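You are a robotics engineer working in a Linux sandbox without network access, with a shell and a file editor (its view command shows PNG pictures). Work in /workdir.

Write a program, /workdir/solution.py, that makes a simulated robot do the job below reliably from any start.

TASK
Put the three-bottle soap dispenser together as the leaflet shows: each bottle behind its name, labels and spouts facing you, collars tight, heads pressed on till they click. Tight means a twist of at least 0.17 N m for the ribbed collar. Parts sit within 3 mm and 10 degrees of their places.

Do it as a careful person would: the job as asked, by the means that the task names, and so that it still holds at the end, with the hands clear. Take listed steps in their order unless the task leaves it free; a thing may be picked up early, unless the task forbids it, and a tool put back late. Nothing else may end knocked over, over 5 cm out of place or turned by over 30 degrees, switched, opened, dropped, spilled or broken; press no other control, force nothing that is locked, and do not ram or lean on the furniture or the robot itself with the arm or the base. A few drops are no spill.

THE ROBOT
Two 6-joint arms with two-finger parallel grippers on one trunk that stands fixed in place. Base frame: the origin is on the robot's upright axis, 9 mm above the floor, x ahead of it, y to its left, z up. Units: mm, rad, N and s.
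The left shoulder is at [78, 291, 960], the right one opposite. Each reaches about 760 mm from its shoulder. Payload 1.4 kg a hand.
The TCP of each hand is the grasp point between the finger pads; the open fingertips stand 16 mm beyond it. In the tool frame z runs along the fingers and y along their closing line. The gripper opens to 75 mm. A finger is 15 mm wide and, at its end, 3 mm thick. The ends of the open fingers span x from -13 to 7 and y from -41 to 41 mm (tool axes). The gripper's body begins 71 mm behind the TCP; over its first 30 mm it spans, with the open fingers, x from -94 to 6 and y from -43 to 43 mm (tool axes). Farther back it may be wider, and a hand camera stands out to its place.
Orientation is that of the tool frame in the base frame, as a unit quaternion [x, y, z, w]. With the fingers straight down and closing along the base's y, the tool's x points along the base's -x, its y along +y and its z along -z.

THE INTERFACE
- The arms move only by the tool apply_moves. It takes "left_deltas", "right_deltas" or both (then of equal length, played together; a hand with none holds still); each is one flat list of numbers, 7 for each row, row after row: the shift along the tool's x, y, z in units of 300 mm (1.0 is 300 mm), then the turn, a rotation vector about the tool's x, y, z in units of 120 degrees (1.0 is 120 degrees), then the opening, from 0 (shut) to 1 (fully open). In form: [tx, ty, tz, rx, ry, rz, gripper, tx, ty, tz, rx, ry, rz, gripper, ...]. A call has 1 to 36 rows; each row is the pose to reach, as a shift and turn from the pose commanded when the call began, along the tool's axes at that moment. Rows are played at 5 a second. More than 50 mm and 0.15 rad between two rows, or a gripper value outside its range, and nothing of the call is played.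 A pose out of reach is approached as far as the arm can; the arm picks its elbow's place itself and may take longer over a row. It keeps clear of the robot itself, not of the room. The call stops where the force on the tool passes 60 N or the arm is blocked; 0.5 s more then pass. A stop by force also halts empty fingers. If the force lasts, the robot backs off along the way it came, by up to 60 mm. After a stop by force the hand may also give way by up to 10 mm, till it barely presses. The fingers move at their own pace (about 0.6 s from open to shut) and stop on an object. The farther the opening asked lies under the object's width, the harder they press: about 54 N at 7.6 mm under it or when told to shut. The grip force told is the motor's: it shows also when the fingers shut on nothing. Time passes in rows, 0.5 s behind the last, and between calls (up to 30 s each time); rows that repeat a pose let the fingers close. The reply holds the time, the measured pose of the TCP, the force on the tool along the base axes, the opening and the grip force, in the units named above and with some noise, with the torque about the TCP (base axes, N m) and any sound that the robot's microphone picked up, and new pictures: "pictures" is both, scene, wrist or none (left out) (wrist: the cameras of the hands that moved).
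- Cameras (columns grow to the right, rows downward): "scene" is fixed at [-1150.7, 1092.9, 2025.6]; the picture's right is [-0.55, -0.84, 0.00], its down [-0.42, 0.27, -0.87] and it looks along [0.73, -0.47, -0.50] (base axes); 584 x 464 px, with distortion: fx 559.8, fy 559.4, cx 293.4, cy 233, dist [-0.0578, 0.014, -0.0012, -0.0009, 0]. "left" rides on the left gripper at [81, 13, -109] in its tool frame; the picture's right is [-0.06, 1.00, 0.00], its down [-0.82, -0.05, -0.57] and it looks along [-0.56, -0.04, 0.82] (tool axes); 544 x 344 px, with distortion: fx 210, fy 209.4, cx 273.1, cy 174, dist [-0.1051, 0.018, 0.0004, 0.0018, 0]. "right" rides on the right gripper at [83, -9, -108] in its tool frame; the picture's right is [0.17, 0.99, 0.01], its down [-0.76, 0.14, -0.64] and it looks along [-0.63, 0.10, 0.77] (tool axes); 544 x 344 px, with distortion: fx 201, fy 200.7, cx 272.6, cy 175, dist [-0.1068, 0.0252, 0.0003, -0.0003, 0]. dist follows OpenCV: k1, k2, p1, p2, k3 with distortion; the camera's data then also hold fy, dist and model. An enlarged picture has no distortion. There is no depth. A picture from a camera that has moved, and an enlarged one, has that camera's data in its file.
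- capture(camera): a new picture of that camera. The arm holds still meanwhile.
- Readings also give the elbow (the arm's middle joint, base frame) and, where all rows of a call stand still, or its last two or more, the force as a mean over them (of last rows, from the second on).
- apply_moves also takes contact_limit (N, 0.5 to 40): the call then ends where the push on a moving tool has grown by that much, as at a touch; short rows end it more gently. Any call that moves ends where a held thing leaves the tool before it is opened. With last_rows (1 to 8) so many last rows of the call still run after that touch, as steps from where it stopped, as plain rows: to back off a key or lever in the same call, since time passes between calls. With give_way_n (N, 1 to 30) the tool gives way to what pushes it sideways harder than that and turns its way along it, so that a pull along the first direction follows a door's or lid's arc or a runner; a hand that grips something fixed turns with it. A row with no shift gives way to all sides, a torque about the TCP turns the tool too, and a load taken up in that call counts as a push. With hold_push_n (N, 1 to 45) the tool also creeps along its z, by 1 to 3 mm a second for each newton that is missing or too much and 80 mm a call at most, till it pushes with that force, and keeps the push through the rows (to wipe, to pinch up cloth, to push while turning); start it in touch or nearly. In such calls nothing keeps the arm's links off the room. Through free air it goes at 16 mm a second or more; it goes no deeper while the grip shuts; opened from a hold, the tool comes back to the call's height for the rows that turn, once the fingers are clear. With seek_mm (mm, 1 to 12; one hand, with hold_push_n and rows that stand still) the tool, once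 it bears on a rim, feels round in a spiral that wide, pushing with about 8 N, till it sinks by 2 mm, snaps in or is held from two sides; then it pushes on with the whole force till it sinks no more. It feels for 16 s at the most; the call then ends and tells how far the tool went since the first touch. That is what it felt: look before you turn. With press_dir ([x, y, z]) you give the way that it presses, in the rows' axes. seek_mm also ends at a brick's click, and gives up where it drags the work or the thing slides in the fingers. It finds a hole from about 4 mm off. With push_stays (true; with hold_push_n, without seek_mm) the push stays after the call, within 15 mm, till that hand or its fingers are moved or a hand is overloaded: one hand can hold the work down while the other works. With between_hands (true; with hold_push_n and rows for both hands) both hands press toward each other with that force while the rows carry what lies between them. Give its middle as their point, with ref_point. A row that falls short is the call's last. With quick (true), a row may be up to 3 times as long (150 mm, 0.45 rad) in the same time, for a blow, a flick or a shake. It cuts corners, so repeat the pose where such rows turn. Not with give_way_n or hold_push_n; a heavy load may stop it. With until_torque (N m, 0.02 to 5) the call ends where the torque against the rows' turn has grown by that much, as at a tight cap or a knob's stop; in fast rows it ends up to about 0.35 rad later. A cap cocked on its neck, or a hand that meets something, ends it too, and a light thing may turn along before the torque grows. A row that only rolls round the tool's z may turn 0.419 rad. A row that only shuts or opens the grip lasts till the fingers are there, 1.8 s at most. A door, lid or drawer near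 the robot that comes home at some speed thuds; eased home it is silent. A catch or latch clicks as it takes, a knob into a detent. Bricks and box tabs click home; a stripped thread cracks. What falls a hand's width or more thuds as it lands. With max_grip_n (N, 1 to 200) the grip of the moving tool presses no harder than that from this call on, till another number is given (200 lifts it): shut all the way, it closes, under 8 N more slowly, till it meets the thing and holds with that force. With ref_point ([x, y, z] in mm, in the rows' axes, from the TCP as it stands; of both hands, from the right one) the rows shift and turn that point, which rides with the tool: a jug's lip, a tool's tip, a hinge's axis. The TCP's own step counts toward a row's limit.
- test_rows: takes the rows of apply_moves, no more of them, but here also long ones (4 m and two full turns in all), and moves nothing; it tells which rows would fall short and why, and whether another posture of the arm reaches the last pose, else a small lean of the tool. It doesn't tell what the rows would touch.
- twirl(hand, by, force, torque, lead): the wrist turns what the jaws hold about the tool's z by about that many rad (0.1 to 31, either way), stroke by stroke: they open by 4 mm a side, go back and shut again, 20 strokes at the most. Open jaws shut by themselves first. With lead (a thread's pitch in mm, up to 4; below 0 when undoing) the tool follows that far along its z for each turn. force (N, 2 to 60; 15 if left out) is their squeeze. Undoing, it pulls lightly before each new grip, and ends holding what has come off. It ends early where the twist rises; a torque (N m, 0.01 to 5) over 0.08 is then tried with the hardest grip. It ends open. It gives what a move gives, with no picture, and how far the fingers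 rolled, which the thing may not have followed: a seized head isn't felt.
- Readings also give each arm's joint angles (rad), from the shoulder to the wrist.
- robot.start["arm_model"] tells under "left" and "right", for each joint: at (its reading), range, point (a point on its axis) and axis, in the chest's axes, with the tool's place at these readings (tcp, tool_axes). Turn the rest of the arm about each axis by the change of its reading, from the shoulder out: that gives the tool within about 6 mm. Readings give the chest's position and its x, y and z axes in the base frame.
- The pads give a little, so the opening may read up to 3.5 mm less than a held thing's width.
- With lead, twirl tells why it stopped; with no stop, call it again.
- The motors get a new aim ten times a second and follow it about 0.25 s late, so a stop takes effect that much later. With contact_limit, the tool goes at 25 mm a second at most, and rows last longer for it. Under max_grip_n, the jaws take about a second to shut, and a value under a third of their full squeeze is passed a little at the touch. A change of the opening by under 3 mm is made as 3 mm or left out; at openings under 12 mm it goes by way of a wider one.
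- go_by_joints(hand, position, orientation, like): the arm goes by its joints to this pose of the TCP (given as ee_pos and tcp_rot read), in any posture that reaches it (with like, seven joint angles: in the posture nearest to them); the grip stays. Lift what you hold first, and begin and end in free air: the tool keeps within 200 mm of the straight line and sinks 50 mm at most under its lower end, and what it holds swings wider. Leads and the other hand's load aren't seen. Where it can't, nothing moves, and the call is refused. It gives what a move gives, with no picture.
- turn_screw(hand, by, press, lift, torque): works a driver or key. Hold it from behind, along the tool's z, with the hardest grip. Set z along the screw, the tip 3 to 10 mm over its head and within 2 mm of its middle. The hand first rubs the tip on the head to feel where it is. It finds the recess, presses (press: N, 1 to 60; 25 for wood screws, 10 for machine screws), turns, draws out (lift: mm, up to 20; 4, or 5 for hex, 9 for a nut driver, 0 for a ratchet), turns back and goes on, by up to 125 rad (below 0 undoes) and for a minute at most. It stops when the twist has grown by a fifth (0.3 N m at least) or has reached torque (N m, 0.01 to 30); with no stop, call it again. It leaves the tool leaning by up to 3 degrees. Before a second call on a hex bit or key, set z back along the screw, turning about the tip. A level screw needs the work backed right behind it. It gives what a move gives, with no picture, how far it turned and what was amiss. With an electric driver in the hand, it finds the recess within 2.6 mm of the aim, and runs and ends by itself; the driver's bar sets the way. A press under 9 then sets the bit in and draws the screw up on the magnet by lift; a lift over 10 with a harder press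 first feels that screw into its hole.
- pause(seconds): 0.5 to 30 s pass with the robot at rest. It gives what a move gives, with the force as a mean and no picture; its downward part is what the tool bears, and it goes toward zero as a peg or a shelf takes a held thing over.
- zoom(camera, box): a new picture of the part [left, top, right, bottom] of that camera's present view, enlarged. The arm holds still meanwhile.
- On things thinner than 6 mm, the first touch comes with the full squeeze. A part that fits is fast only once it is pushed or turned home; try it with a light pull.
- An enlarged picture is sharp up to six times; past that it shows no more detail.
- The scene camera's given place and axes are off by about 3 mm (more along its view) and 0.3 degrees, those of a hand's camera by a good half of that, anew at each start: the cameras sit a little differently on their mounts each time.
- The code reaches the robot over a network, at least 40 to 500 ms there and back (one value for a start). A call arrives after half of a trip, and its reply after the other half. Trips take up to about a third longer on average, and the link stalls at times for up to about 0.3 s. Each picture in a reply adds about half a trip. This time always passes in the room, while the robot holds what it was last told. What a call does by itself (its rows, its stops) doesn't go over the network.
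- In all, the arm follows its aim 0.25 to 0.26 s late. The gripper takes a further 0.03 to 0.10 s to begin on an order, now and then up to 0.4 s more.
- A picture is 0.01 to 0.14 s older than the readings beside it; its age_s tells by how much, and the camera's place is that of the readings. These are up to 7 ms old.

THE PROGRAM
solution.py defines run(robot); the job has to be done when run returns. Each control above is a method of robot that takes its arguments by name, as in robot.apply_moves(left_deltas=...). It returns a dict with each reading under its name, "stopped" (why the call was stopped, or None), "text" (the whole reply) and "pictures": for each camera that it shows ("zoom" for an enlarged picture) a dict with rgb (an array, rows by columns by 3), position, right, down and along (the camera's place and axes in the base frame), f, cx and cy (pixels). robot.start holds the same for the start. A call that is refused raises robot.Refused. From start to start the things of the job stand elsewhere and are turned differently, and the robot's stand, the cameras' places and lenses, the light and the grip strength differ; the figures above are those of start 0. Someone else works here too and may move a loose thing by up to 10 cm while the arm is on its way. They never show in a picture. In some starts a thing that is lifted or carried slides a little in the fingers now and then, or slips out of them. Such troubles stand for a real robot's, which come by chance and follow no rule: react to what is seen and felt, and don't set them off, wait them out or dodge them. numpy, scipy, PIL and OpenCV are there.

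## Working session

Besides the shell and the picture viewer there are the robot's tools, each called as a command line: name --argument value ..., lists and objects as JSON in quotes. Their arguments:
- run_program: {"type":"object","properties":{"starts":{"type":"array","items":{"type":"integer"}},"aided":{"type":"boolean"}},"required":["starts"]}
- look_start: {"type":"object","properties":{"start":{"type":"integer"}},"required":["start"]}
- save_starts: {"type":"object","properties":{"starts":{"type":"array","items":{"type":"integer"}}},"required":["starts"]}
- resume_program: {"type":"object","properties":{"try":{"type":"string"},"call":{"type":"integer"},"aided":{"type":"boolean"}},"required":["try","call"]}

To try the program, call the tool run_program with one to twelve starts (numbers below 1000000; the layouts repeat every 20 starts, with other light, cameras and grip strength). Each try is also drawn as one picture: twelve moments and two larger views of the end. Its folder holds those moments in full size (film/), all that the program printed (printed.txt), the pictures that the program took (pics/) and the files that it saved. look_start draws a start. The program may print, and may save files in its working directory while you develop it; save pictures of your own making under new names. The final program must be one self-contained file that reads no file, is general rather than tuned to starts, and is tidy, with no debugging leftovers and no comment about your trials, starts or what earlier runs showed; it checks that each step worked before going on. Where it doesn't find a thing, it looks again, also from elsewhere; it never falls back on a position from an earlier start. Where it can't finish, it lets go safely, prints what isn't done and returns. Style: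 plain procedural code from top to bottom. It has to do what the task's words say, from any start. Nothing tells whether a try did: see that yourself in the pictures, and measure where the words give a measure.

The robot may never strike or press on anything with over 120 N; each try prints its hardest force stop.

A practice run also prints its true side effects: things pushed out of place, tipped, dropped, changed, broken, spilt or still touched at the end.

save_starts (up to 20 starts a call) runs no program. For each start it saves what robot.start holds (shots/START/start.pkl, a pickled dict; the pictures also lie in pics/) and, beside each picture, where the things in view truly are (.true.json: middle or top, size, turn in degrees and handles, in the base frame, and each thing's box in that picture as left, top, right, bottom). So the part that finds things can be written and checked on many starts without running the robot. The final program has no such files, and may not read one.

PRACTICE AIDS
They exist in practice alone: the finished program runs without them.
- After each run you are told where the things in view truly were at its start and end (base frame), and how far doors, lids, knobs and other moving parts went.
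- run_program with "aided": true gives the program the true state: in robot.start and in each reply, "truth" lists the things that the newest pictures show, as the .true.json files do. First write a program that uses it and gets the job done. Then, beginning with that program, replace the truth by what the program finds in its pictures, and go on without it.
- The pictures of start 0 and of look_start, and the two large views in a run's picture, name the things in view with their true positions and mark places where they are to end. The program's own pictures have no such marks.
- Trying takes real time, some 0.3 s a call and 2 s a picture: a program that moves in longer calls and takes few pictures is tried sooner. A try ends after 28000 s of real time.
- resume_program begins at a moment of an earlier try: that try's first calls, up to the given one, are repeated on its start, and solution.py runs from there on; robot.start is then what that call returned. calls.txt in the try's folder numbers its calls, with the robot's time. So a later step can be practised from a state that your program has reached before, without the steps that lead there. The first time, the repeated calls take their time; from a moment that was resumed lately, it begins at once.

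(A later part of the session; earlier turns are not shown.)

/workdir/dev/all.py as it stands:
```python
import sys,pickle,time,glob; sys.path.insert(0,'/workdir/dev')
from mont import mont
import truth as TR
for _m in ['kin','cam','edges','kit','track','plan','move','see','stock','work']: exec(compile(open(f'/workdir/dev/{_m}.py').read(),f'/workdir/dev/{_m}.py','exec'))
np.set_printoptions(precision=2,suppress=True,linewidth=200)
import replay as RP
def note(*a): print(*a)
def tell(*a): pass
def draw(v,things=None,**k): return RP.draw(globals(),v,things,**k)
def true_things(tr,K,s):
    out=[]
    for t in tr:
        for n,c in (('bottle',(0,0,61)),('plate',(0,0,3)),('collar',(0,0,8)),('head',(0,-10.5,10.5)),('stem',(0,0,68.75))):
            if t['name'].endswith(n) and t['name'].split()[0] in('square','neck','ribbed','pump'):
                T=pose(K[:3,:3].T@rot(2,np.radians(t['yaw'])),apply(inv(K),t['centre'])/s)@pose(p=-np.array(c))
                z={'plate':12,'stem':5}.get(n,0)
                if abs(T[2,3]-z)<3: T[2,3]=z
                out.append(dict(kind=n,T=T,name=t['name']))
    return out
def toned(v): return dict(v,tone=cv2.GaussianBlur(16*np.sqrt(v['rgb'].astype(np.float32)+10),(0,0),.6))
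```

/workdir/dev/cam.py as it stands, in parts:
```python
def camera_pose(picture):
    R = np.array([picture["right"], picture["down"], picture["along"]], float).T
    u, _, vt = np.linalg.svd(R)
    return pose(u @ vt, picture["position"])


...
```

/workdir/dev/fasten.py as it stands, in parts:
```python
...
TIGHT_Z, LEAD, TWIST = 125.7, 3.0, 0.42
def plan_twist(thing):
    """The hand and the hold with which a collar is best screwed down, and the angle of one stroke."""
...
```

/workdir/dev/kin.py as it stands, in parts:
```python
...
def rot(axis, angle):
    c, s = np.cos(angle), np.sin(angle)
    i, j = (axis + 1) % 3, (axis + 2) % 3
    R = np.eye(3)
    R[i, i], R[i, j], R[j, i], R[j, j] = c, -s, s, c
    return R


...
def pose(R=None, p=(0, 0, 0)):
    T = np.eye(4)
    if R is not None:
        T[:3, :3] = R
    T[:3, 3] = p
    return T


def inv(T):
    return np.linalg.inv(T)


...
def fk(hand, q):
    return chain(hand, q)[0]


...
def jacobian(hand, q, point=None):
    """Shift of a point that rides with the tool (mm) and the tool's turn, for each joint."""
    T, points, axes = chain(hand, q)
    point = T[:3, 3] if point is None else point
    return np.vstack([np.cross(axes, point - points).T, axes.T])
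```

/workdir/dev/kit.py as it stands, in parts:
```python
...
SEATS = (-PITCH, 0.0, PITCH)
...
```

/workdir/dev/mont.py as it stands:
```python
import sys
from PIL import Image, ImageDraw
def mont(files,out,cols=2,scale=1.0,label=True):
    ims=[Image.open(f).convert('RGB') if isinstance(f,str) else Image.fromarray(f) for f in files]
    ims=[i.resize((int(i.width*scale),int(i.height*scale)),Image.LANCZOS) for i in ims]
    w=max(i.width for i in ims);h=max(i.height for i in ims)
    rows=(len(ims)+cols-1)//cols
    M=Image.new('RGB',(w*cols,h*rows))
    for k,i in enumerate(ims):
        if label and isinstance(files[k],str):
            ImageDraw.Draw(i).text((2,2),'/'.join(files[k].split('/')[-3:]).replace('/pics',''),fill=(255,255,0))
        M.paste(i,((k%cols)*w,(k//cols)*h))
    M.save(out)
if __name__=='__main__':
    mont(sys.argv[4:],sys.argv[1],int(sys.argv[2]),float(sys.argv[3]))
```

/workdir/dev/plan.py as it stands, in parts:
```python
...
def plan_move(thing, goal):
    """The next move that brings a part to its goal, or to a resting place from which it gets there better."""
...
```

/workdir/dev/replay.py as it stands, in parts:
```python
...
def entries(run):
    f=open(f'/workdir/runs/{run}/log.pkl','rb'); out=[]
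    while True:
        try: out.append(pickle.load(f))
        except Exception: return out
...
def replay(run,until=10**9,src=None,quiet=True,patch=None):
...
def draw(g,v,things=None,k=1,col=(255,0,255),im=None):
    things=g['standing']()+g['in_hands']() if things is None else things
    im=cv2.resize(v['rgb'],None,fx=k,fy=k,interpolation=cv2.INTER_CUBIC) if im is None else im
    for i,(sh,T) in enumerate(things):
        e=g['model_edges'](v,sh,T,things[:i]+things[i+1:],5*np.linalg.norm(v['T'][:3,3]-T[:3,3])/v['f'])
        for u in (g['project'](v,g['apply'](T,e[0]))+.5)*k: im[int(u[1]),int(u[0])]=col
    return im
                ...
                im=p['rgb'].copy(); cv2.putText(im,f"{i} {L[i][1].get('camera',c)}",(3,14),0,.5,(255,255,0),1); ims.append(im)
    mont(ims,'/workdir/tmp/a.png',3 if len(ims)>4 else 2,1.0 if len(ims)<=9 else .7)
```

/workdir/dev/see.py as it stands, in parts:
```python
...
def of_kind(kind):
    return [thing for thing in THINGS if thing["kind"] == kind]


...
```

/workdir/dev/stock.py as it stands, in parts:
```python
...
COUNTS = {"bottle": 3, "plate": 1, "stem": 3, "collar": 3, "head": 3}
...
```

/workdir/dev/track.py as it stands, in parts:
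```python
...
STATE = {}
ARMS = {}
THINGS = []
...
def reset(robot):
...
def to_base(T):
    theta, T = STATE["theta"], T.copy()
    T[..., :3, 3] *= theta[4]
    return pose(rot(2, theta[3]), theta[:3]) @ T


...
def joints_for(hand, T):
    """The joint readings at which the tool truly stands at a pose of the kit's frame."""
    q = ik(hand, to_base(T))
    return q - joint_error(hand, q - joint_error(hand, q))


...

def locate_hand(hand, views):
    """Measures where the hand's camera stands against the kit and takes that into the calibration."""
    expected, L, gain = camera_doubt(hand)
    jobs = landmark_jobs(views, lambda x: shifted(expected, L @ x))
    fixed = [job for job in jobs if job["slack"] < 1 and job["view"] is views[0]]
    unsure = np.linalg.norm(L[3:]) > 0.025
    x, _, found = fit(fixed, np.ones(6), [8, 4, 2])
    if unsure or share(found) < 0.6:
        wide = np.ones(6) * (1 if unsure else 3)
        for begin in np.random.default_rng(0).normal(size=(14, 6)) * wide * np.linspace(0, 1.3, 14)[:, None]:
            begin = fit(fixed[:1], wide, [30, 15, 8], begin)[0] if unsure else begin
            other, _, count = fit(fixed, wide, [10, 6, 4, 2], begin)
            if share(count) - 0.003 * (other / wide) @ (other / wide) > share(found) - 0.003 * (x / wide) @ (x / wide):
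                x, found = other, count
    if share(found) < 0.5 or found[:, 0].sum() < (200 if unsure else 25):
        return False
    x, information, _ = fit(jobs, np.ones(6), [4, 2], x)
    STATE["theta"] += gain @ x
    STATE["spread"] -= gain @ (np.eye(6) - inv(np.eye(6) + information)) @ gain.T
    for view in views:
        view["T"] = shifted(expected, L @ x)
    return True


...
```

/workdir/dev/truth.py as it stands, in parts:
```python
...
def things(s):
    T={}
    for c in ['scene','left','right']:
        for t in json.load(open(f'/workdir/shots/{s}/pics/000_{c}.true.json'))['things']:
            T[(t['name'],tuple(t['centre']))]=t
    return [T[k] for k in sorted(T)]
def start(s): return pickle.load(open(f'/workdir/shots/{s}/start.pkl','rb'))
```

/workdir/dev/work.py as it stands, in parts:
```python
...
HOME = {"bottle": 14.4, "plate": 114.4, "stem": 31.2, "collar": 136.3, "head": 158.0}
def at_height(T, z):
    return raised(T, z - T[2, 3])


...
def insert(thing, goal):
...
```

```bash
cd /workdir && grep -B14 -A8 "TROUBLE" runs/014_start109/notes.txt | cut -c1-170 | head -50; echo; grep -B22 -A3 "label isn't" runs/014_start108/notes.txt | cut -c1-170 | head -40
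```

```text
[72 140s 42c 4.6m] CHECKPOINT STEP middle bottle
[74 147s 42c 4.7m] inspect left [-280.    0.   40.] [-220.76 -101.73  316.27] True
[75 147s 45c 4.8m]   candidate head [-484.55  -60.73    0.09   -0.      0.    -20.07] quality 0.38 0.21 [-0.02  0.17 -0.14]
[76 147s 45c 4.9m]   candidate head [-237.27  133.59   -0.03   -0.      0.    -88.78] quality 0.36 0.22 [ 0.    0.   -0.01]
[79 164s 45c 5.1m] inspect left [290. -70.  40.] [ 155.48 -122.96  304.29] True
[80 164s 48c 5.2m]   candidate head [ 391.84 -110.22   -0.07   -0.     -0.    -62.41] quality 0.38 0.25 [-0.21  0.01  0.  ]
[82 172s 48c 5.3m] inspect left [290. 150.  40.] [ 88.58 -53.06 318.95] True
[83 172s 51c 5.5m]   candidate head [143.42 308.22  -0.11  -0.    -0.    66.67] quality 0.43 0.40 [-0.48  0.19 -0.08]
[84 172s 51c 5.5m]   candidate head [194.91 309.84   0.1   -0.    -0.   -62.28] quality 0.42 0.32 [-0.41 -0.02 -0.12]
[85 172s 51c 5.5m]   candidate head [174.05 318.79   0.01   0.     0.   -59.42] quality 0.38 0.30 [ 0.02  0.15 -0.09]
[87 182s 52c 5.6m] inspect left [-280.  130.   40.] [-213.56  -24.03  286.96] True
[89 191s 54c 5.8m] inspect left [333.74 103.27  70.19] [ 243.58 -114.85  256.15] True
[90 191s 54c 5.8m]   again bottle [-0.38 -5.75  0.3  -0.    0.   -2.55] quality 0.38
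[90 191s 54c 5.8m] LOST bottle [333.73 103.27]
[90 191s 54c 5.8m] TROUBLE the bottle isn't where it was
[90 191s 54c 5.8m] CHECKPOINT STEP middle bottle
[92 196s 54c 5.9m] inspect left [333.73 103.27  40.  ] [130.92 -99.68 317.34] True
[93 196s 55c 6.0m]   candidate bottle [336.86 102.59   0.13  -0.02  -0.01  28.28] quality 0.46 0.47 [-0.15  0.12 -0.1 ]
[94 196s 55c 6.0m]   candidate bottle [199.97  98.57  -0.03  -0.02  -0.03  24.02] quality 0.41 0.36 [-0.05  0.24 -0.14]
[95 196s 56c 6.0m]   candidate bottle [245.87 292.95  -0.23  -0.01  -0.01  82.04] quality 0.39 0.20 [ 0.46  0.13 -0.02]
[96 196s 59c 6.1m]   candidate head [ 185.82  297.33    0.01   -0.     -0.   -104.82] quality 0.40 0.34 [-0.27  0.1  -0.06]
[98 206s 59c 6.2m] inspect left [393.73  43.27  40.  ] [144.56 -99.37 318.89] True
[99 206s 60c 6.3m]   candidate bottle [335.93 101.3   -0.02  -0.03  -0.02  28.29] quality 0.47 0.47 [-0.21  0.14 -0.08]

[58 105s 26c 3.4m]       true are conditioner bottle [-393.52  -64.17   -0.15 -108.  ] tilt 0 ERR [-0.68  2.87  1.02] -90.3
[60 113s 26c 3.5m] inspect left [-394.19  -61.32   70.87] [-484.13 -278.    257.73] True
[61 113s 26c 3.6m]   again bottle [ 0.19 -0.14  0.68 -0.01  0.   -0.39] quality 0.92
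[61 113s 26c 3.6m]   signs [ 0  0 -5 -3]
[61 113s 26c 3.6m]       true are conditioner bottle [-393.54  -64.18   -0.15 -108.  ] tilt 0 ERR [-0.48  2.74  1.7 ] -90.7
[63 119s 26c 3.6m] inspect left [-394.    -61.45   71.55] [-194.27 -144.98  281.65] True
[64 119s 26c 3.7m]   again bottle [-0.41  0.02 -0.38  0.01  0.02  0.19] quality 0.96
[64 119s 26c 3.7m]   signs [ 0  0 -5 -5]
[64 119s 26c 3.7m]       true are conditioner bottle [-393.56  -64.18   -0.15 -108.  ] tilt 0 ERR [-0.84  2.75  1.32] -90.5
[66 125s 27c 3.7m] inspect left [-394.38  -61.44   71.17] [-395.91 -253.46  299.75] True
[67 125s 27c 3.8m]   again bottle [ 0.14  0.38 -0.09  0.01 -0.01  0.1 ] quality 0.95
[67 125s 27c 3.8m]   signs [ 0  0 -7 -5]
[67 125s 27c 3.8m]       true are conditioner bottle [-393.54  -64.18   -0.15 -108.  ] tilt 0 ERR [-0.73  3.12  1.24] -90.4
[67 125s 29c 3.8m] PLAN bottle left cost 2.18 lean 0.5 True [-394.37  -60.92    1.08    0.15   -0.16  161.63] [ 0.   0.  14.4  0.   0.   0. ]
[71 137s 29c 4.0m]   again bottle [-0.13 -0.27 -0.65 -0.02  0.01 -0.15] quality 0.95
[71 137s 29c 4.0m]   miss [ -0.41  -0.14 -48.58  -0.12   0.35  -0.03] True
[74 141s 29c 4.1m]   again bottle [ 0.23 -0.06  0.17  0.   -0.   -0.17] quality 0.92
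[74 141s 29c 4.1m]   miss [ 0.11 -0.81  2.97  0.16 -0.03 -0.44] True
[76 146s 29c 4.2m]   closed 22.2 58.7 [-0.93  0.02  1.78  0.02 -0.01  0.02]
[83 158s 30c 4.7m]   grip [ 0.3  -0.15  0.42 -0.05  0.25  4.59] cam [ 0.11 -0.09  0.26 -0.01 -0.12 -0.03] [[103, 107], [156, 162], [58, 64], [128, 134]] 1 True
[83 158s 30c 4.7m]       true are conditioner bottle [-5.03 -1.57 57.71 96.  ] tilt 1 ERR [-0.02  0.35  0.24] -91.2
[83 158s 30c 4.7m]   signs [ 3 -7 -6 -1]
[83 158s 30c 4.7m] TROUBLE the bottle's label isn't in front
[90 171s 31c 5.1m]   grip [-0.22 -0.09 -2.12  0.17 -1.84  2.05] cam [ 0.12 -0.91  0.87 -0.26  0.17  0.45] [[108, 111], [178, 189], [33, 33], [154, 157]] 1 True
[90 171s 31c 5.1m]       true are conditioner bottle [-388.87  -62.67   50.48 -106.  ] tilt 0 ERR [-0.21  2.18  0.46] -0.9
[96 184s 31c 5.5m] CHECKPOINT STEP middle bottle
```

```bash
cd /workdir && grep -h "TIGHT WAY" runs/014_*/notes.txt | cut -c1-150 | head -20; for s in 100 111; do grep -B3 -A6 -E "LOST" runs/014_start$s/notes.txt | cut -c1-170 | head -24; done; cat dev/truth.py
```

```text
[137 232s 38c 6.5m]   TIGHT WAY left 18.264307420322044 [-252.66  104.87  360.  ] [-38.53  -1.74 360.  ]
[128 299s 47c 8.4m]   TIGHT WAY left 0.924938361954105 [-318.58  108.25  210.  ] [ 31.03   1.07 210.  ]
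import json,pickle,numpy as np
def things(s):
    T={}
    for c in ['scene','left','right']:
        for t in json.load(open(f'/workdir/shots/{s}/pics/000_{c}.true.json'))['things']:
            T[(t['name'],tuple(t['centre']))]=t
    return [T[k] for k in sorted(T)]
def start(s): return pickle.load(open(f'/workdir/shots/{s}/start.pkl','rb'))
```

```bash
cd /workdir && grep -E "candidate|inspect|STEP|LOST|tags" runs/014_start109/notes.txt | awk '!/candidate/ || $0 ~ /quality 0\.[0-9]+ 0\.[4-9]/' | cut -c1-150 | head -75
```

```text
[4 0s 2c 0.1m] CHECKPOINT STEP right bottle
[6 8s 3c 0.2m] inspect left [-280.    0.   40.] [-221.42 -101.28  315.51] False
[8 15s 4c 0.3m] inspect left [290. -70.  40.] [ 164.69 -142.88  303.  ] False
[10 20s 5c 0.5m] inspect left [290. 150.  40.] [107.11 -73.68 319.97] True
[12 20s 6c 0.6m]   candidate bottle [246.39 103.01  -0.06   0.02   0.01  29.3 ] quality 0.48 0.42 [-0.06  0.04 -0.03]
[14 20s 10c 0.8m]   candidate stem [301.06 111.74   5.17   0.38  -0.1   -0.  ] quality 0.78 0.84 [ 0.47  0.17 -0.03]
[15 20s 11c 0.8m]   candidate stem [349.33 111.91   5.32   0.38  -0.08  -0.  ] quality 0.74 0.84 [ 0.45  0.16 -0.03]
[16 20s 11c 0.8m]   candidate stem [252.81 111.35   5.13   0.33  -0.16   0.  ] quality 0.73 0.80 [ 0.49  0.16 -0.03]
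[17 20s 11c 0.9m]   candidate collar [382.36 -42.58   0.07  -0.     0.01  -0.  ] quality 0.58 0.66 [0.45 0.09 0.07]
[18 20s 11c 0.9m]   candidate collar [289.96   7.17  -0.04  -0.     0.    -0.  ] quality 0.53 0.71 [0.52 0.09 0.06]
[24 40s 14c 1.1m] inspect left [-280.  130.   40.] [-211.9   -22.91  285.39] True
[25 40s 19c 1.5m]   candidate plate [-285.41  113.72   14.09    0.1    -0.08  161.05] quality 0.90 0.91 [ 0.64 -0.09  0.18]
[27 53s 22c 1.8m] inspect left [-280. -110.   40.] [-219.12 -171.56  324.31] True
[28 53s 23c 1.9m]   candidate bottle [-285.44  -77.2    -0.05    0.04    0.16   59.6 ] quality 0.87 0.93 [-0.19  0.43 -0.52]
[29 53s 23c 1.9m]   candidate bottle [-199.87  -68.23   -0.32    0.08    0.17   27.66] quality 0.72 0.84 [-0.01 -0.11 -0.24]
[31 65s 27c 2.4m] inspect left [380.  60.  40.] [ 151.8  -112.68  318.07] True
[32 65s 28c 2.4m]   candidate bottle [337.04 103.05   0.05  -0.03  -0.02  26.11] quality 0.46 0.48 [-0.18  0.16 -0.06]
[34 65s 32c 2.7m]   candidate head [ 395.95 -131.84    0.04   -0.01    0.    149.42] quality 0.59 0.76 [-0.28  0.13 -0.01]
[36 75s 32c 2.8m] inspect left [200.  60.  40.] [ 80.21 -59.95 288.3 ] True
[37 75s 33c 2.9m]   candidate bottle [333.73 103.27   0.19   0.     0.01  23.12] quality 0.43 0.50 [-0.19  0.2  -0.07]
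[38 75s 33c 2.9m]   candidate collar [220.37   3.39   0.06  -0.     0.     0.  ] quality 0.54 0.74 [0.5  0.1  0.07]
[39 75s 36c 3.0m]   candidate head [283.68 -99.64  -0.05   0.    -0.01   5.91] quality 0.50 0.60 [-0.17  0.13  0.02]
[43 86s 36c 3.1m] inspect left [  0. -30.  30.] [ -59.9  -250.15  296.86] True
[44 86s 36c 3.2m] tags [ 0.29  0.04 -0.16] [4.36 5.27 4.62] [array([-0.19,  0.43, -0.52]), array([-0.01, -0.11, -0.24]), array([-0.19,  0.2 , -0.07])]
[46 91s 37c 3.2m] inspect left [-199.65  -68.27   69.68] [-254.85 -277.33  277.4 ] True
[72 140s 42c 4.6m] CHECKPOINT STEP middle bottle
[74 147s 42c 4.7m] inspect left [-280.    0.   40.] [-220.76 -101.73  316.27] True
[79 164s 45c 5.1m] inspect left [290. -70.  40.] [ 155.48 -122.96  304.29] True
[82 172s 48c 5.3m] inspect left [290. 150.  40.] [ 88.58 -53.06 318.95] True
[83 172s 51c 5.5m]   candidate head [143.42 308.22  -0.11  -0.    -0.    66.67] quality 0.43 0.40 [-0.48  0.19 -0.08]
[87 182s 52c 5.6m] inspect left [-280.  130.   40.] [-213.56  -24.03  286.96] True
[89 191s 54c 5.8m] inspect left [333.74 103.27  70.19] [ 243.58 -114.85  256.15] True
[90 191s 54c 5.8m] LOST bottle [333.73 103.27]
[90 191s 54c 5.8m] CHECKPOINT STEP middle bottle
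[92 196s 54c 5.9m] inspect left [333.73 103.27  40.  ] [130.92 -99.68 317.34] True
[93 196s 55c 6.0m]   candidate bottle [336.86 102.59   0.13  -0.02  -0.01  28.28] quality 0.46 0.47 [-0.15  0.12 -0.1 ]
[98 206s 59c 6.2m] inspect left [393.73  43.27  40.  ] [144.56 -99.37 318.89] True
[99 206s 60c 6.3m]   candidate bottle [335.93 101.3   -0.02  -0.03  -0.02  28.29] quality 0.47 0.47 [-0.21  0.14 -0.08]
[103 216s 63c 6.5m] inspect left [273.73 143.27  40.  ] [122.34 -56.15 284.2 ] True
[104 216s 64c 6.5m]   candidate bottle [337.03 102.12   0.11  -0.02  -0.    30.38] quality 0.43 0.45 [-0.22  0.21 -0.04]
[110 226s 68c 6.8m] inspect left [380.  60.  40.] [ 150.95 -114.27  317.62] True
[111 226s 69c 6.8m]   candidate bottle [336.76 102.63   0.    -0.01  -0.01  26.37] quality 0.51 0.48 [-0.18  0.16 -0.09]
[114 235s 73c 7.0m] inspect left [290. 150.  40.] [ 87.23 -53.8  319.12] True
[115 235s 74c 7.1m]   candidate bottle [245.51 103.29   0.04   0.     0.01  20.3 ] quality 0.47 0.47 [-0.03  0.01 -0.1 ]
[121 246s 77c 7.3m] inspect left [200.  60.  40.] [ 80.98 -59.67 289.01] True
[126 255s 81c 7.6m] inspect left [290. -70.  40.] [ 156.85 -124.54  301.96] True
[129 270s 85c 8.0m] inspect right [ 420. -150.   40.] [ 440.92 -319.98  288.83] True
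[131 270s 90c 8.1m]   candidate head [ 220.71 -117.03   -0.03   -0.      0.01 -116.26] quality 0.55 0.75 [-0.28  0.12  0.04]
[133 280s 90c 8.2m] inspect left [  0. 100.  40.] [-38.03 -39.27 303.4 ] True
[135 286s 91c 8.4m] inspect left [   0. -100.   40.] [ -22.86 -154.44  333.32] True
[137 292s 93c 8.5m] inspect left [-280.  130.   40.] [-211.46  -25.28  287.46] True
[139 298s 94c 8.6m] inspect left [-280.    0.   40.] [-220.97 -100.07  316.13] True
[140 298s 95c 8.6m]   candidate bottle [-389.6   -75.37    1.05    0.03    0.02   29.44] quality 0.88 0.94 [ 0.63  0.14 -0.06]
[165 344s 98c 9.9m] CHECKPOINT STEP left bottle
[191 392s 101c 11.3m] CHECKPOINT STEP middle plate
[218 445s 105c 12.8m] CHECKPOINT STEP right stem
[243 495s 108c 14.2m] CHECKPOINT STEP middle stem
[268 543s 112c 15.5m] CHECKPOINT STEP left stem
[293 592s 115c 16.8m] CHECKPOINT STEP right collar
[391 826s 123c 24.2m] CHECKPOINT STEP middle collar
[490 1062s 131c 29.4m] CHECKPOINT STEP left collar
[589 1298s 137c 34.7m] CHECKPOINT STEP right head
[693 1556s 147c 46.3m] CHECKPOINT STEP middle head
[730 1635s 151c 49.7m] CHECKPOINT STEP left head
```

```bash
cd /workdir && grep -h "False$" runs/014_*/notes.txt | cut -c1-120 | head -30; rm -f tmp/a.png; cat > tmp/k.py <<'E'
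import sys; sys.path.insert(0,'dev')
from replay import *
ims=[]
def patch(g):
    of=g['fit']; ol=g['locate_hand']
    def loc(hand,views):
        res=[]
        def f(jobs,sigma,reaches,x=None):
            r=of(jobs,sigma,reaches,x)
            if len(jobs)>1: res.append((g['share'](r[2]),r[2][:3].tolist(),r[0],jobs[0]['poses'](r[0])[0]))
            return r
        g['fit']=f; ok=ol(hand,views); g['fit']=of
        for r in sorted(res,key=lambda r:-r[0])[:4]: print(ok,round(r[0],2),r[1],r[2])
        ims.append(draw(g,dict(views[0],T=max(res,key=lambda r:r[0])[3])))
        return ok
    g['locate_hand']=loc
g=replay('014_start109',10,patch=patch)
mont(ims,'tmp/a.png',2,1.0)
E
python3 tmp/k.py
```

```text
[165 343s 86c 10.1m]   miss [ 0.36  0.54 -0.92  0.16  0.04  0.25] False
[188 394s 101c 11.4m]   miss [ 0.24  0.51 -0.31  0.11  0.05 -0.14] False
[210 444s 114c 12.7m]   miss [ 0.41 -0.57 -0.44  0.09 -0.24 -0.22] False
[229 495s 130c 13.8m]   miss [-0.42 -1.16 -0.95 -0.24 -0.24 -0.15] False
[251 547s 144c 14.9m]   miss [ 0.54 -1.06 -0.8  -0.17 -0.19  0.07] False
[273 598s 158c 16.0m]   miss [ 0.1  -1.95 -0.98 -0.13 -0.29 -0.03] False
[191 327s 47c 9.4m]   miss [-1.17 -1.3  -2.53 -0.49 -0.06  0.13] False
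[225 384s 49c 11.3m]   grip [-0.    0.8   1.2   0.31 -2.33 -0.28] cam [-0.4   0.46  0.04  0.06 -0.06  0.14] [[59, 108], 
[177 335s 46c 9.7m]   miss [ 0.94 -0.98 -2.84  0.23 -0.07  0.01] False
[189 354s 47c 10.2m]   miss [ 0.68 -0.86 -2.23 -0.31 -0.06 -0.2 ] False
[201 374s 48c 10.8m]   miss [ 0.97  1.6  -0.45  0.06  0.01 -0.06] False
[213 394s 49c 11.4m]   miss [-0.5  -0.83  0.11 -0.14 -0.16  0.07] False
[224 411s 50c 11.8m]   miss [ 0.62 -0.83 -0.38 -0.07 -0.01  0.26] False
[235 428s 51c 12.1m]   miss [-0.6   1.16 -0.48  0.06 -0.07 -0.01] False
[6 8s 3c 0.2m] inspect left [-280.    0.   40.] [-221.42 -101.28  315.51] False
[8 15s 4c 0.3m] inspect left [290. -70.  40.] [ 164.69 -142.88  303.  ] False
[138 252s 38c 7.8m]   miss [-1.15 -0.64 -1.43 -0.1  -0.14  0.19] False
[150 272s 39c 8.2m]   miss [ 0.28 -0.63 -1.    0.08  0.06 -0.19] False
[161 289s 41c 8.6m]   miss [-0.63 -2.3  -1.19 -0.02 -0.03  0.22] False
[173 309s 42c 9.2m]   miss [ 0.5   0.19 -1.56  0.2   0.07 -0.08] False
[196 346s 44c 10.1m]   miss [ 0.27 -1.7  -0.95 -0.25 -0.09 -0.14] False
[6 10s 3c 0.3m] inspect left [-280.    0.   40.] [-208.11  -93.2   315.53] False
False 0.76 [[78, 102], [108, 143], [0, 0]] [-0.69  0.1   0.46 -0.32 -0.26 -0.68]
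False 0.76 [[78, 102], [108, 143], [0, 0]] [-0.69  0.1   0.46 -0.32 -0.27 -0.68]
False 0.76 [[78, 102], [108, 143], [0, 0]] [-0.69  0.1   0.46 -0.32 -0.26 -0.68]
False 0.76 [[78, 102], [107, 143], [0, 0]] [-0.68  0.11  0.46 -0.33 -0.26 -0.69]
False 0.86 [[99, 101], [0, 0], [92, 120]] [-0.67  0.76  0.19  0.42  0.02 -0.62]
False 0.86 [[99, 101], [0, 0], [92, 120]] [-0.67  0.76  0.19  0.43  0.02 -0.62]
False 0.86 [[99, 101], [0, 0], [92, 120]] [-0.67  0.76  0.19  0.43  0.02 -0.62]
False 0.86 [[99, 101], [0, 0], [92, 120]] [-0.67  0.76  0.19  0.42  0.02 -0.62]
True 0.79 [[77, 81], [0, 0], [147, 203]] [-0.86  0.51  0.38  0.48  0.24 -0.54]
True 0.79 [[77, 81], [0, 0], [147, 203]] [-0.86  0.52  0.38  0.48  0.24 -0.54]
True 0.79 [[77, 81], [0, 0], [147, 203]] [-0.86  0.52  0.38  0.48  0.24 -0.54]
True 0.79 [[77, 81], [0, 0], [147, 203]] [-0.86  0.52  0.38  0.48  0.24 -0.54]
```

View /workdir/tmp/a.png

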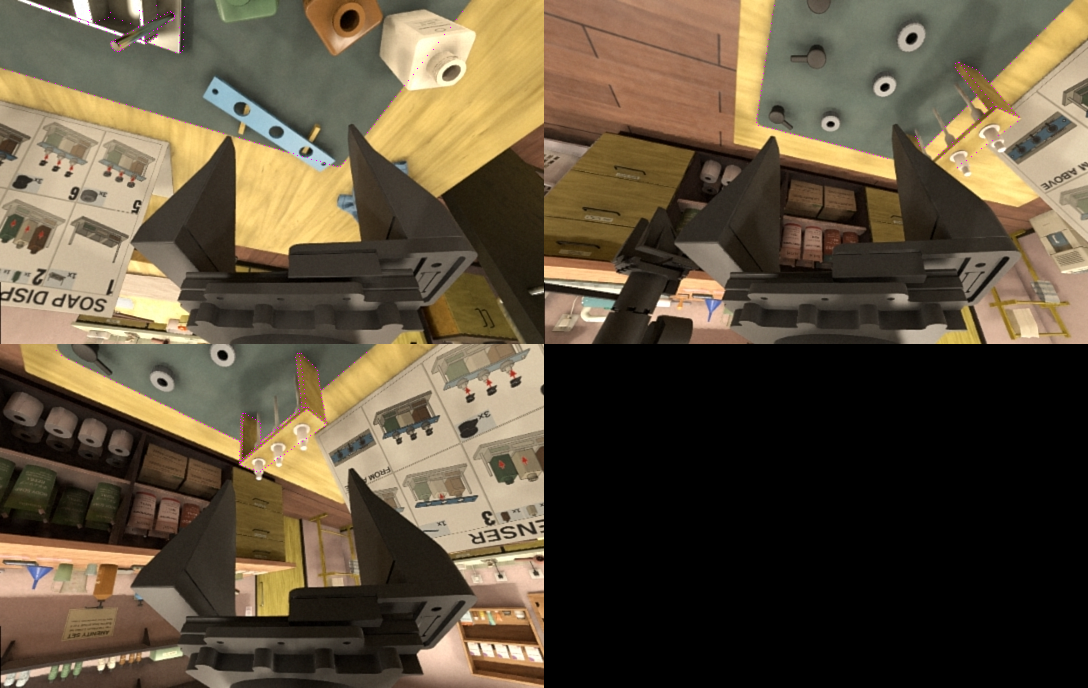

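```bash
cd /workdir && sed -i "s/'stock','work'\]: exec/'stock','work','fasten']: exec/" dev/all.py && cat > dev/survey.py <<'E'
import sys; sys.path.insert(0,'/workdir/dev')
from all import *
import all as A
A.note=lambda *a:None
class R: pass
def layout(s):
    st=TR.start(s); tr=TR.things(s); r=R(); r.start=st; reset(r)
    for h in ARMS: ARMS[h]['mount']=inv(fk(h,ARMS[h]['q']))@camera_pose(st['pictures'][h])
    B=[t for t in tr if t['name']=='dispenser holder']
    if not B:
        for n,k,x in RP.entries(f'014_start{100+s}')[:60]:
            B=B or [t for t in x.get('truth') or [] if t['name']=='dispenser holder']
    b=B[0]; sc=(b['foot_top_z'][1]-b['foot_top_z'][0])/129.7
    STATE['theta'][:5]=[*b['centre'][:2],b['foot_top_z'][0],np.radians(b['yaw']),sc]
    g=np.random.default_rng(s)
    for x in (-200,-290,-390): THINGS.append(dict(kind='bottle',T=pose(rot(2,g.uniform(0,6.3)),(x,-70,0))))
    THINGS.append(dict(kind='plate',T=pose(rot(2,g.uniform(-.45,.45)),(-288,113,12))))
    for x in (349,301,252): THINGS.append(dict(kind='stem',T=pose(p=(x,111,5))))
    for x in (385,300,215): THINGS.append(dict(kind='collar',T=pose(p=(x,g.uniform(-40,15),0))))
    for x in (395,290,225): THINGS.append(dict(kind='head',T=pose(rot(2,g.uniform(0,6.3)),(x,g.uniform(-130,-90),0))))
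def walk(s,kinds):
    layout(s); out=[f'{s} {STATE["theta"][:3].round()}']
    for kind in COUNTS:
        for thing,seat in zip(of_kind(kind),(0.,) if kind=='plate' else SEATS[::-1]):
            goal=pose(p=(seat,0,HOME[kind])); txt=''
            for _ in range(3 if kind in kinds else 0):
                p=plan_move(thing,goal); q=joints_for(p['hand'],p['to']@p['tool']); J=jacobian(p['hand'],q,to_base(p['to'])[:3,3])
                txt+=f"{p['hand'][0].upper()}{p['lean']:.1f}"+(f"/{p['cost']:.1f}"+(f"[{np.linalg.norm(J[2,3:]):.0f}]" if kind=='head' else '') if p['last'] else '>')
                thing['T']=p['to']; thing['rests']=thing.get('rests',0)+1
                if p['last']: break
            thing['T']=goal
            if txt: out.append(kind[0]+':'+txt)
            if kind=='collar' and 'twist' in kinds:
                h,tool,span=plan_twist(thing); out.append(f"t:{h[0].upper()}{np.arccos(-tool[2,2]):.1f}/{np.degrees(span):.0f}")
            if kind=='collar': thing['T']=at_height(goal,TIGHT_Z)
    print(' '.join(out),flush=True)
if __name__=='__main__':
    from multiprocessing import Pool
    Pool(2).starmap(walk,[(s,sys.argv[1].split(',')) for s in range(20)],1)
E
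export OMP_NUM_THREADS=1; time python3 dev/survey.py stem,collar,twist,head
```

```text
0 [479. 121. 738.] s:R0.8/1.1 s:R0.9/1.6 s:R1.1/2.4 c:R0.6/2.1 t:L0.5/150 c:L0.7/2.3 t:L0.1/200 c:L0.5/1.4 t:L0.1/200 h:R0.6/2.4[107] h:L0.5/0.7[83] h:L0.4/0.6[59]
1 [498. -36. 754.] s:R0.7/0.9 s:R0.7/0.9 s:R0.8/1.2 c:R0.4/1.5 t:R0.5/140 c:R0.5/1.8 t:R0.7/120 c:R0.6/2.2 t:L0.8/120 h:R-0.0>R0.5/1.1[83] h:R0.5/2.0[84] h:R-0.0>L0.6/1.1[107]
2 [525.  66. 740.] s:R0.9/1.2 s:R1.0/1.4 s:R1.1/1.9 c:R0.7/1.7 t:R0.9/120 c:R0.8/2.2 t:L0.7/120 c:L0.8/2.2 t:L0.5/130 h:R0.7/1.9[129] h:R0.1>L0.6/1.0[107] h:R0.1>L0.6/0.9[106]
3 [534.  64. 752.] s:R0.9/1.1 s:R1.0/1.6 s:R1.1/2.2 c:R0.7/2.2 t:R0.9/110 c:R0.8/3.0 t:L0.7/110 c:L0.8/2.2 t:L0.6/120 h:R0.7/2.3[126] h:R0.7/3.1[130] h:R0.1>L0.6/1.0[106]
5 [458. 296. 745.] s:R1.2/2.3 s:L0.9/2.8 s:L0.8/2.2 c:L0.5/1.7 t:L0.1/200 c:L0.4/1.2 t:L0.1/200 c:L0.3/0.9 t:L0.1/200 h:L0.4/1.0[53] h:L0.3/0.5[34] h:L0.3/1.1[25]
4 [469.  80. 747.] s:R0.8/1.0 s:R0.8/1.2 s:R1.0/1.7 c:R0.5/1.7 t:L0.6/130 c:R0.6/2.3 t:L0.4/160 c:L0.6/2.0 t:L0.1/190 h:R0.6/2.0[100] h:R0.1>L0.4/0.7[59] h:R0.1>L0.4/0.6[58]
6 [509. 103. 751.] s:R1.0/1.6 s:R1.1/1.7 s:R1.1/2.1 c:R0.8/1.7 t:R1.1/110 c:R0.8/2.3 t:L0.6/130 c:L0.8/2.7 t:L0.5/160 h:R0.2>L0.7/1.4[127] h:R0.3>L0.6/0.9[107] h:L0.6/1.0[105]
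7 [471. 165. 748.] s:R1.0/1.3 s:R1.0/1.8 s:R1.2/2.5 c:R0.7/2.3 t:L0.4/150 c:L0.7/2.5 t:L0.1/190 c:L0.4/1.3 t:L0.1/200 h:R0.7/2.4[130] h:R0.2>L0.4/0.6[59] h:R0.2>L0.4/0.5[56]
9 [345. 379. 754.] s:L0.8/3.0 s:L0.6/2.6 s:L0.6/2.3 c:L0.4/1.8 t:L0.1/190 c:L0.2/1.4 t:L0.1/190 c:L0.1/1.4 t:L0.0/200 h:L0.3/0.7[34] h:L0.1/1.5[23] h:L0.1/1.0[18]
8 [532.  78. 743.] s:R0.9/1.1 s:R1.0/1.7 s:R1.1/2.5 c:R0.7/2.0 t:R1.0/120 c:L0.8/2.9 t:L0.6/120 c:L0.7/1.8 t:L0.6/130 h:R-0.0>L0.7/1.4[129] h:R0.1>L0.6/1.1[107] h:R0.1>L0.6/0.9[106]
10 [505.  88. 746.] s:R0.8/1.0 s:R0.9/1.6 s:R1.1/2.4 c:R0.6/2.1 t:L0.7/120 c:L0.7/2.1 t:L0.6/140 c:L0.6/1.7 t:L0.5/150 h:L0.8/2.2[144] h:L0.6/1.0[105] h:R-0.0>L0.5/0.7[83]
11 [491.  53. 743.] s:R0.7/0.9 s:R0.8/1.4 s:R1.0/2.1 c:R0.5/2.1 t:R0.7/130 c:R0.6/2.3 t:L0.6/140 c:L0.6/1.4 t:L0.6/150 h:R0.5/2.2[84] h:L0.7/2.9[88] h:R0.1>L0.5/0.8[83]
13 [485. 227. 743.] s:R1.1/1.8 s:R1.2/2.7 s:L1.0/3.3 c:L0.8/2.6 t:L0.4/150 c:L0.6/2.0 t:L0.1/200 c:L0.4/1.2 t:L0.1/200 h:L0.7/1.8[126] h:L0.5/0.7[82] h:L0.4/0.4[58]
12 [474.  63. 741.] s:R0.7/0.8 s:R0.8/1.1 s:R0.9/1.7 c:R0.5/1.8 t:L0.6/130 c:R0.6/2.3 t:L0.5/140 c:L0.6/1.9 t:L0.1/200 h:R0.5/1.8[83] h:L0.6/1.1[106] h:R-0.0>L0.4/0.6[58]
15 [514.  73. 743.] s:R0.8/1.1 s:R0.9/1.8 s:R1.1/2.8 c:R0.6/2.3 t:R0.8/120 c:L0.7/1.9 t:L0.6/130 c:L0.6/1.7 t:L0.6/130 h:R-0.0>L0.7/1.2[127] h:L0.6/1.0[106] h:L0.6/0.8[106]
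14 [518.  29. 747.] s:R0.8/1.1 s:R0.9/1.2 s:R1.0/1.6 c:R0.6/1.6 t:R0.8/120 c:R0.7/2.1 t:L0.8/130 c:R0.8/2.6 t:L0.7/140 h:R0.6/1.7[107] h:R0.1>L0.7/1.1[129] h:L0.7/2.4[126]
17 [311. 425. 740.] s:L0.7/2.9 s:L0.6/2.6 s:L0.5/2.4 c:L0.3/1.7 t:L0.1/200 c:L0.2/1.3 t:L0.1/190 c:L0.1/1.2 t:L0.0/200 h:L0.3/1.3[24] h:L0.1/0.8[17] h:L-0.0/1.1[42]
16 [508.   4. 738.] s:R0.7/0.9 s:R0.8/1.0 s:R0.9/1.3 c:R0.5/1.4 t:R0.6/140 c:R0.6/2.1 t:L0.7/110 c:R0.7/2.4 t:L0.6/130 h:R0.5/1.9[83] h:R0.6/2.2[104] h:L0.7/2.4[100]
18 [483.   8. 747.] s:R0.6/0.8 s:R0.7/1.0 s:R0.9/1.5 c:R0.4/1.4 t:R0.6/140 c:R0.5/2.0 t:L0.7/120 c:L0.8/2.3 t:L0.5/140 h:R0.4/2.4[59] h:R0.6/2.4[107] h:L0.7/1.6[114]
19 [481.  39. 756.] s:R0.7/0.9 s:R0.8/1.1 s:R0.9/1.7 c:R0.5/1.6 t:R0.6/130 c:R0.6/2.0 t:L0.7/130 c:L0.8/2.4 t:L0.6/150 h:R-0.0>R0.5/1.2[84] h:L0.7/1.9[129] h:R-0.0>L0.5/0.8[82]
real	2m0.402s
user	3m42.797s
sys	0m7.619s
```

```bash
cd /workdir && grep -l -r "blocked" runs/*/notes.txt runs/*/printed.txt 2>/dev/null | head; f=$(grep -l -r "blocked" runs/*/notes.txt runs/*/printed.txt 2>/dev/null | head -1); grep -h -B12 -A5 blocked $f | cut -c1-260 | head -50
```

```text
runs/013_start1/notes.txt
runs/013_start10/notes.txt
runs/013_start13/notes.txt
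runs/013_start15/notes.txt
runs/013_start17/notes.txt
runs/013_start19/notes.txt
runs/013_start2/notes.txt
runs/013_start3/notes.txt
runs/013_start4/notes.txt
runs/013_start5/notes.txt
[102 215s 39c 8.6m] rests at [299.62 109.61 139.79  -0.01  -0.16   0.03]
[106 215s 39c 8.7m]   grip [ 0.01 -0.03  0.07  0.11 -0.05 -0.16] cam [ 0.05 -0.08  0.19  0.09 -0.   -0.01] [[31, 45], [147, 174], [4, 4], [40, 41]] 1 True
[106 215s 39c 8.7m]       true pump head [301.4  108.36 141.3    0.  ] tilt 1 ERR [-1.8   1.83 -0.63] -0.1
[106 215s 39c 8.7m]       true pump stem [ 301.34  108.53    5.56 -127.  ] tilt 0 ERR [-1.27  1.48 -0.49] 
[107 218s 39c 8.9m] PRESS 6 [ 0.22 -0.21 -2.28 -0.45  0.07  0.03] [1.1 0.7 5.3] 23.4
[108 220s 39c 9.0m] PRESS 10 [ 0.22 -1.44 -5.34 -0.26  0.08  0.01] [-2.8 -0.5  6.9] 23.4
[109 222s 40c 9.1m] PRESS 15 [ 0.06 -3.05 -8.25 -1.    0.01  0.17] [-3.  -0.7 10.7] 23.4
[110 225s 40c 9.3m] TEXT apply_moves ['heard: snap']
[110 225s 40c 9.3m] PRESS 20 [ -0.2   -3.87 -14.17  -1.69   0.14   0.06] [-1.9 -0.2 15.4] 23.4
[111 227s 40c 9.4m] PRESS 25 [  0.8   -5.93 -17.66  -2.42   0.16   0.04] [ 3.7 -0.4 22.2] 23.4
[112 229s 40c 9.5m] PRESS 30 [  0.01  -7.37 -23.71  -3.02   0.24  -0.08] [ 0.5 -0.2 23.2] 23.4
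[113 231s 40c 9.7m] PRESS 36 [ -0.81  -8.26 -26.21  -3.31   0.22  -0.02] [ 0.  -0.1 29.2] 23.4
[114 234s 40c 9.8m] TEXT apply_moves ['stopped in row 8 (right hand): the arm was blocked; the commanded pose is now the measured one']
```

```bash
cd /workdir && for s in 1 10 13 15 17 19 2 3 4 5 7 9; do echo == $s $(grep PLAN runs/013_start$s/notes.txt | grep head | tail -1 | cut -d']' -f2 | cut -c1-45); grep -E "PRESS|blocked|snap" runs/013_start$s/notes.txt | cut -d']' -f2- | cut -c1-100 | tail -5; done; grep -n -B8 -A6 "'PRESS'" dev/e3.py
```

```text
== 1 PLAN head right cost 1.76 lean 0.5 True [ 21
 PRESS 20 [ -0.2   -3.87 -14.17  -1.69   0.14   0.06] [-1.9 -0.2 15.4] 23.4
 PRESS 25 [  0.8   -5.93 -17.66  -2.42   0.16   0.04] [ 3.7 -0.4 22.2] 23.4
 PRESS 30 [  0.01  -7.37 -23.71  -3.02   0.24  -0.08] [ 0.5 -0.2 23.2] 23.4
 PRESS 36 [ -0.81  -8.26 -26.21  -3.31   0.22  -0.02] [ 0.  -0.1 29.2] 23.4
 TEXT apply_moves ['stopped in row 8 (right hand): the arm was blocked; the commanded pose is now th
== 10 PLAN head right cost 2.38 lean 0.6 True [ 23
 PRESS 20 [ -0.89  -3.45 -10.71  -1.11  -0.19   0.18] [-0.5 -0.4 18.3] 23.2
 PRESS 25 [  0.66  -4.4  -14.37  -1.91  -0.45  -0.01] [ 1.5  1.1 23.4] 23.2
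 PRESS 30 [  1.69  -6.   -21.24  -2.36  -0.48   0.04] [-0.7 -0.5 24.4] 23.2
 PRESS 36 [  1.09  -6.15 -23.13  -2.88  -0.58   0.04] [ 4.   1.3 32. ] 23.2
 TEXT apply_moves ['stopped in row 8 (right hand): the arm was blocked; the commanded pose is now th
== 13 PLAN head right cost 3.74 lean 0.8 True [244
 PRESS 10 [ 0.79 -1.58 -5.61 -0.44 -0.11  0.1 ] [3.1 1.8 8.6] 24.3
 PRESS 15 [-0.24 -3.59 -9.02 -1.32 -0.34  0.24] [ 2.5  0.6 13.1] 24.3
 PRESS 20 [  0.87  -4.56 -12.73  -1.86  -0.28   0.03] [-2.9 -0.3 16.6] 24.3
 PRESS 25 [  0.19  -6.73 -17.07  -2.23  -0.33   0.2 ] [ 3.7  1.7 23.9] 24.3
 TEXT apply_moves ['heard: snap', 'stopped in row 8 (right hand): the arm was blocked; the commanded
== 15 PLAN head right cost 2.16 lean 0.5 True [ 21
 PRESS 25 [  1.11  -5.26 -15.16  -2.05  -0.45  -0.02] [-1.7 -1.4 21.2] 22.9
 PRESS 30 [  1.66  -6.8  -21.41  -2.84  -0.74   0.  ] [-2.3 -1.2 24.7] 22.9
 PRESS 36 [  2.35  -7.48 -22.46  -3.01  -0.76  -0.07] [-3.4 -0.6 30.1] 22.9
 PRESS 42 [  2.52  -8.27 -23.89  -3.21  -0.88   0.02] [-3.3 -1.8 34.8] 22.9
 TEXT apply_moves ['stopped in row 8 (right hand): the arm was blocked; the commanded pose is now th
== 17 PLAN head left cost 4.42 lean 0.7 True [253.
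 PRESS 15 [ -0.94  -2.92 -11.76  -1.03   0.72  -0.17] [ 3.4 -1.  13. ] 24.4
 PRESS 20 [ -2.02  -3.57 -13.34  -1.35   1.07  -0.07] [ 1.6  0.3 17.7] 24.4
 PRESS 25 [ -2.95  -5.6  -15.8   -1.66   1.32  -0.22] [ 4.3 -1.3 23.7] 24.4
 PRESS 30 [ -4.18  -6.31 -22.38  -2.28   2.11  -0.19] [ 2.8 -1.1 26.2] 24.4
 TEXT apply_moves ['stopped in row 8 (left hand): the arm was blocked; the commanded pose is now the
== 19 PLAN head right cost 2.15 lean 0.6 True [232
 PRESS 15 [ 0.63 -2.93 -6.18 -1.26 -0.2  -0.14] [-0.8 -0.2 14.9] 24.4
 PRESS 20 [ 1.08 -4.61 -8.24 -1.54 -0.26 -0.05] [ 0.8 -0.4 18.5] 24.4
 PRESS 25 [  0.91  -6.33 -12.62  -2.45  -0.36   0.  ] [ 1.2  0.1 23.5] 24.4
 PRESS 30 [  1.21  -8.   -16.06  -2.64  -0.4   -0.05] [-0.9 -1.2 26.5] 24.4
 TEXT apply_moves ['stopped in row 8 (right hand): the arm was blocked; the commanded pose is now th
== 2 PLAN head right cost 2.94 lean 0.8 True [ 22
 TEXT apply_moves ['heard: snap']
 PRESS 15 [  1.21  -3.61 -10.56  -1.36  -0.2    0.02] [-0.4  0.9 13.2] 24.4
 PRESS 20 [  0.9   -4.53 -12.19  -1.85  -0.27  -0.07] [-4.9 -0.9 17. ] 24.4
 PRESS 25 [  1.3   -7.84 -20.73  -2.94  -0.33  -0.16] [-3.1 -0.5 21. ] 24.4
 TEXT apply_moves ['stopped in row 8 (right hand): the arm was blocked; the commanded pose is now th
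== 3 PLAN head right cost 1.99 lean 0.7 True [ 21
 PRESS 15 [ -0.4   -3.32 -10.05  -1.23  -0.18   0.03] [-3.6  0.  10.6] 23.1
 PRESS 20 [ -0.03  -4.06 -12.16  -1.6   -0.17   0.04] [-1.9 -0.3 16.2] 23.1
 PRESS 25 [ -0.37  -6.21 -16.08  -2.29  -0.28   0.22] [ 2.6  1.  21.2] 23.1
 PRESS 30 [ -0.26  -7.66 -23.59  -2.91  -0.31   0.17] [-2.4 -1.3 24.3] 23.1
 TEXT apply_moves ['stopped in row 8 (right hand): the arm was blocked; the commanded pose is now th
== 4 PLAN head right cost 3.37 lean 0.6 True [ 18
 PRESS 20 [-0.87 -4.35 -7.62 -1.52 -0.2   0.36] [-0.2 -0.7 18.8] 23.5
 PRESS 25 [  0.19  -6.63 -10.32  -2.18  -0.31   0.33] [ 2.9  0.5 25.2] 23.5
 PRESS 30 [  0.26  -8.52 -16.66  -2.54  -0.37   0.36] [-1.3  0.2 26.7] 23.5
 PRESS 36 [  0.38  -9.38 -17.82  -3.18  -0.51   0.34] [-2.  -1.9 32.6] 23.5
 TEXT apply_moves ['stopped in row 8 (right hand): the arm was blocked; the commanded pose is now th
== 5 PLAN head left cost 3.23 lean 0.8 True [180.
 PRESS 10 [-0.51 -0.6  -3.21 -0.3   0.28  0.22] [ 3.9 -1.2 10.6] 24.1
 PRESS 15 [-2.11 -2.43 -5.87 -0.71  0.67  0.15] [-2.6  1.2 14.3] 24.1
 PRESS 20 [-2.45 -4.49 -9.78 -1.28  1.02  0.25] [ 3.4 -1.3 21.8] 24.1
 PRESS 25 [ -3.79  -5.85 -17.72  -2.08   1.88   0.15] [-5.1  2.2 22.4] 24.1
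 TEXT apply_moves ['stopped in row 8 (left hand): the arm was blocked; the commanded pose is now the
== 7 PLAN head right cost 2.33 lean 0.7 True [ 17
 PRESS 15 [ 0.39 -3.08 -7.88 -1.07 -0.21 -0.24] [-4.6 -1.6 11. ] 23.4
 TEXT apply_moves ['heard: snap']
 PRESS 20 [ -0.08  -3.76 -13.64  -1.75  -0.43  -0.09] [-2.8 -1.6 14.8] 23.2
 PRESS 25 [ -0.42  -5.82 -18.03  -2.26  -0.45   0.09] [-0.2  0.1 21.7] 23.2
 TEXT apply_moves ['stopped in row 8 (right hand): the arm was blocked; the commanded pose is now th
== 9 PLAN head left cost 3.26 lean 0.7 True [ 220
 PRESS 15 [-1.91 -1.81 -5.84 -0.73  0.62 -0.07] [-2.5  0.1 15. ] 24.1
 PRESS 20 [-2.04 -3.25 -7.72 -1.13  1.05 -0.2 ] [-1.9  0.7 18.3] 24.1
 PRESS 25 [ -4.37  -3.57 -12.82  -1.57   1.54  -0.06] [-1.5  0.4 22.5] 24.1
 PRESS 30 [ -5.31  -4.6  -18.3   -2.03   1.98  -0.18] [ 0.  -1.  26.7] 24.1
 TEXT apply_moves ['stopped in row 8 (left hand): the arm was blocked; the commanded pose is now the
```

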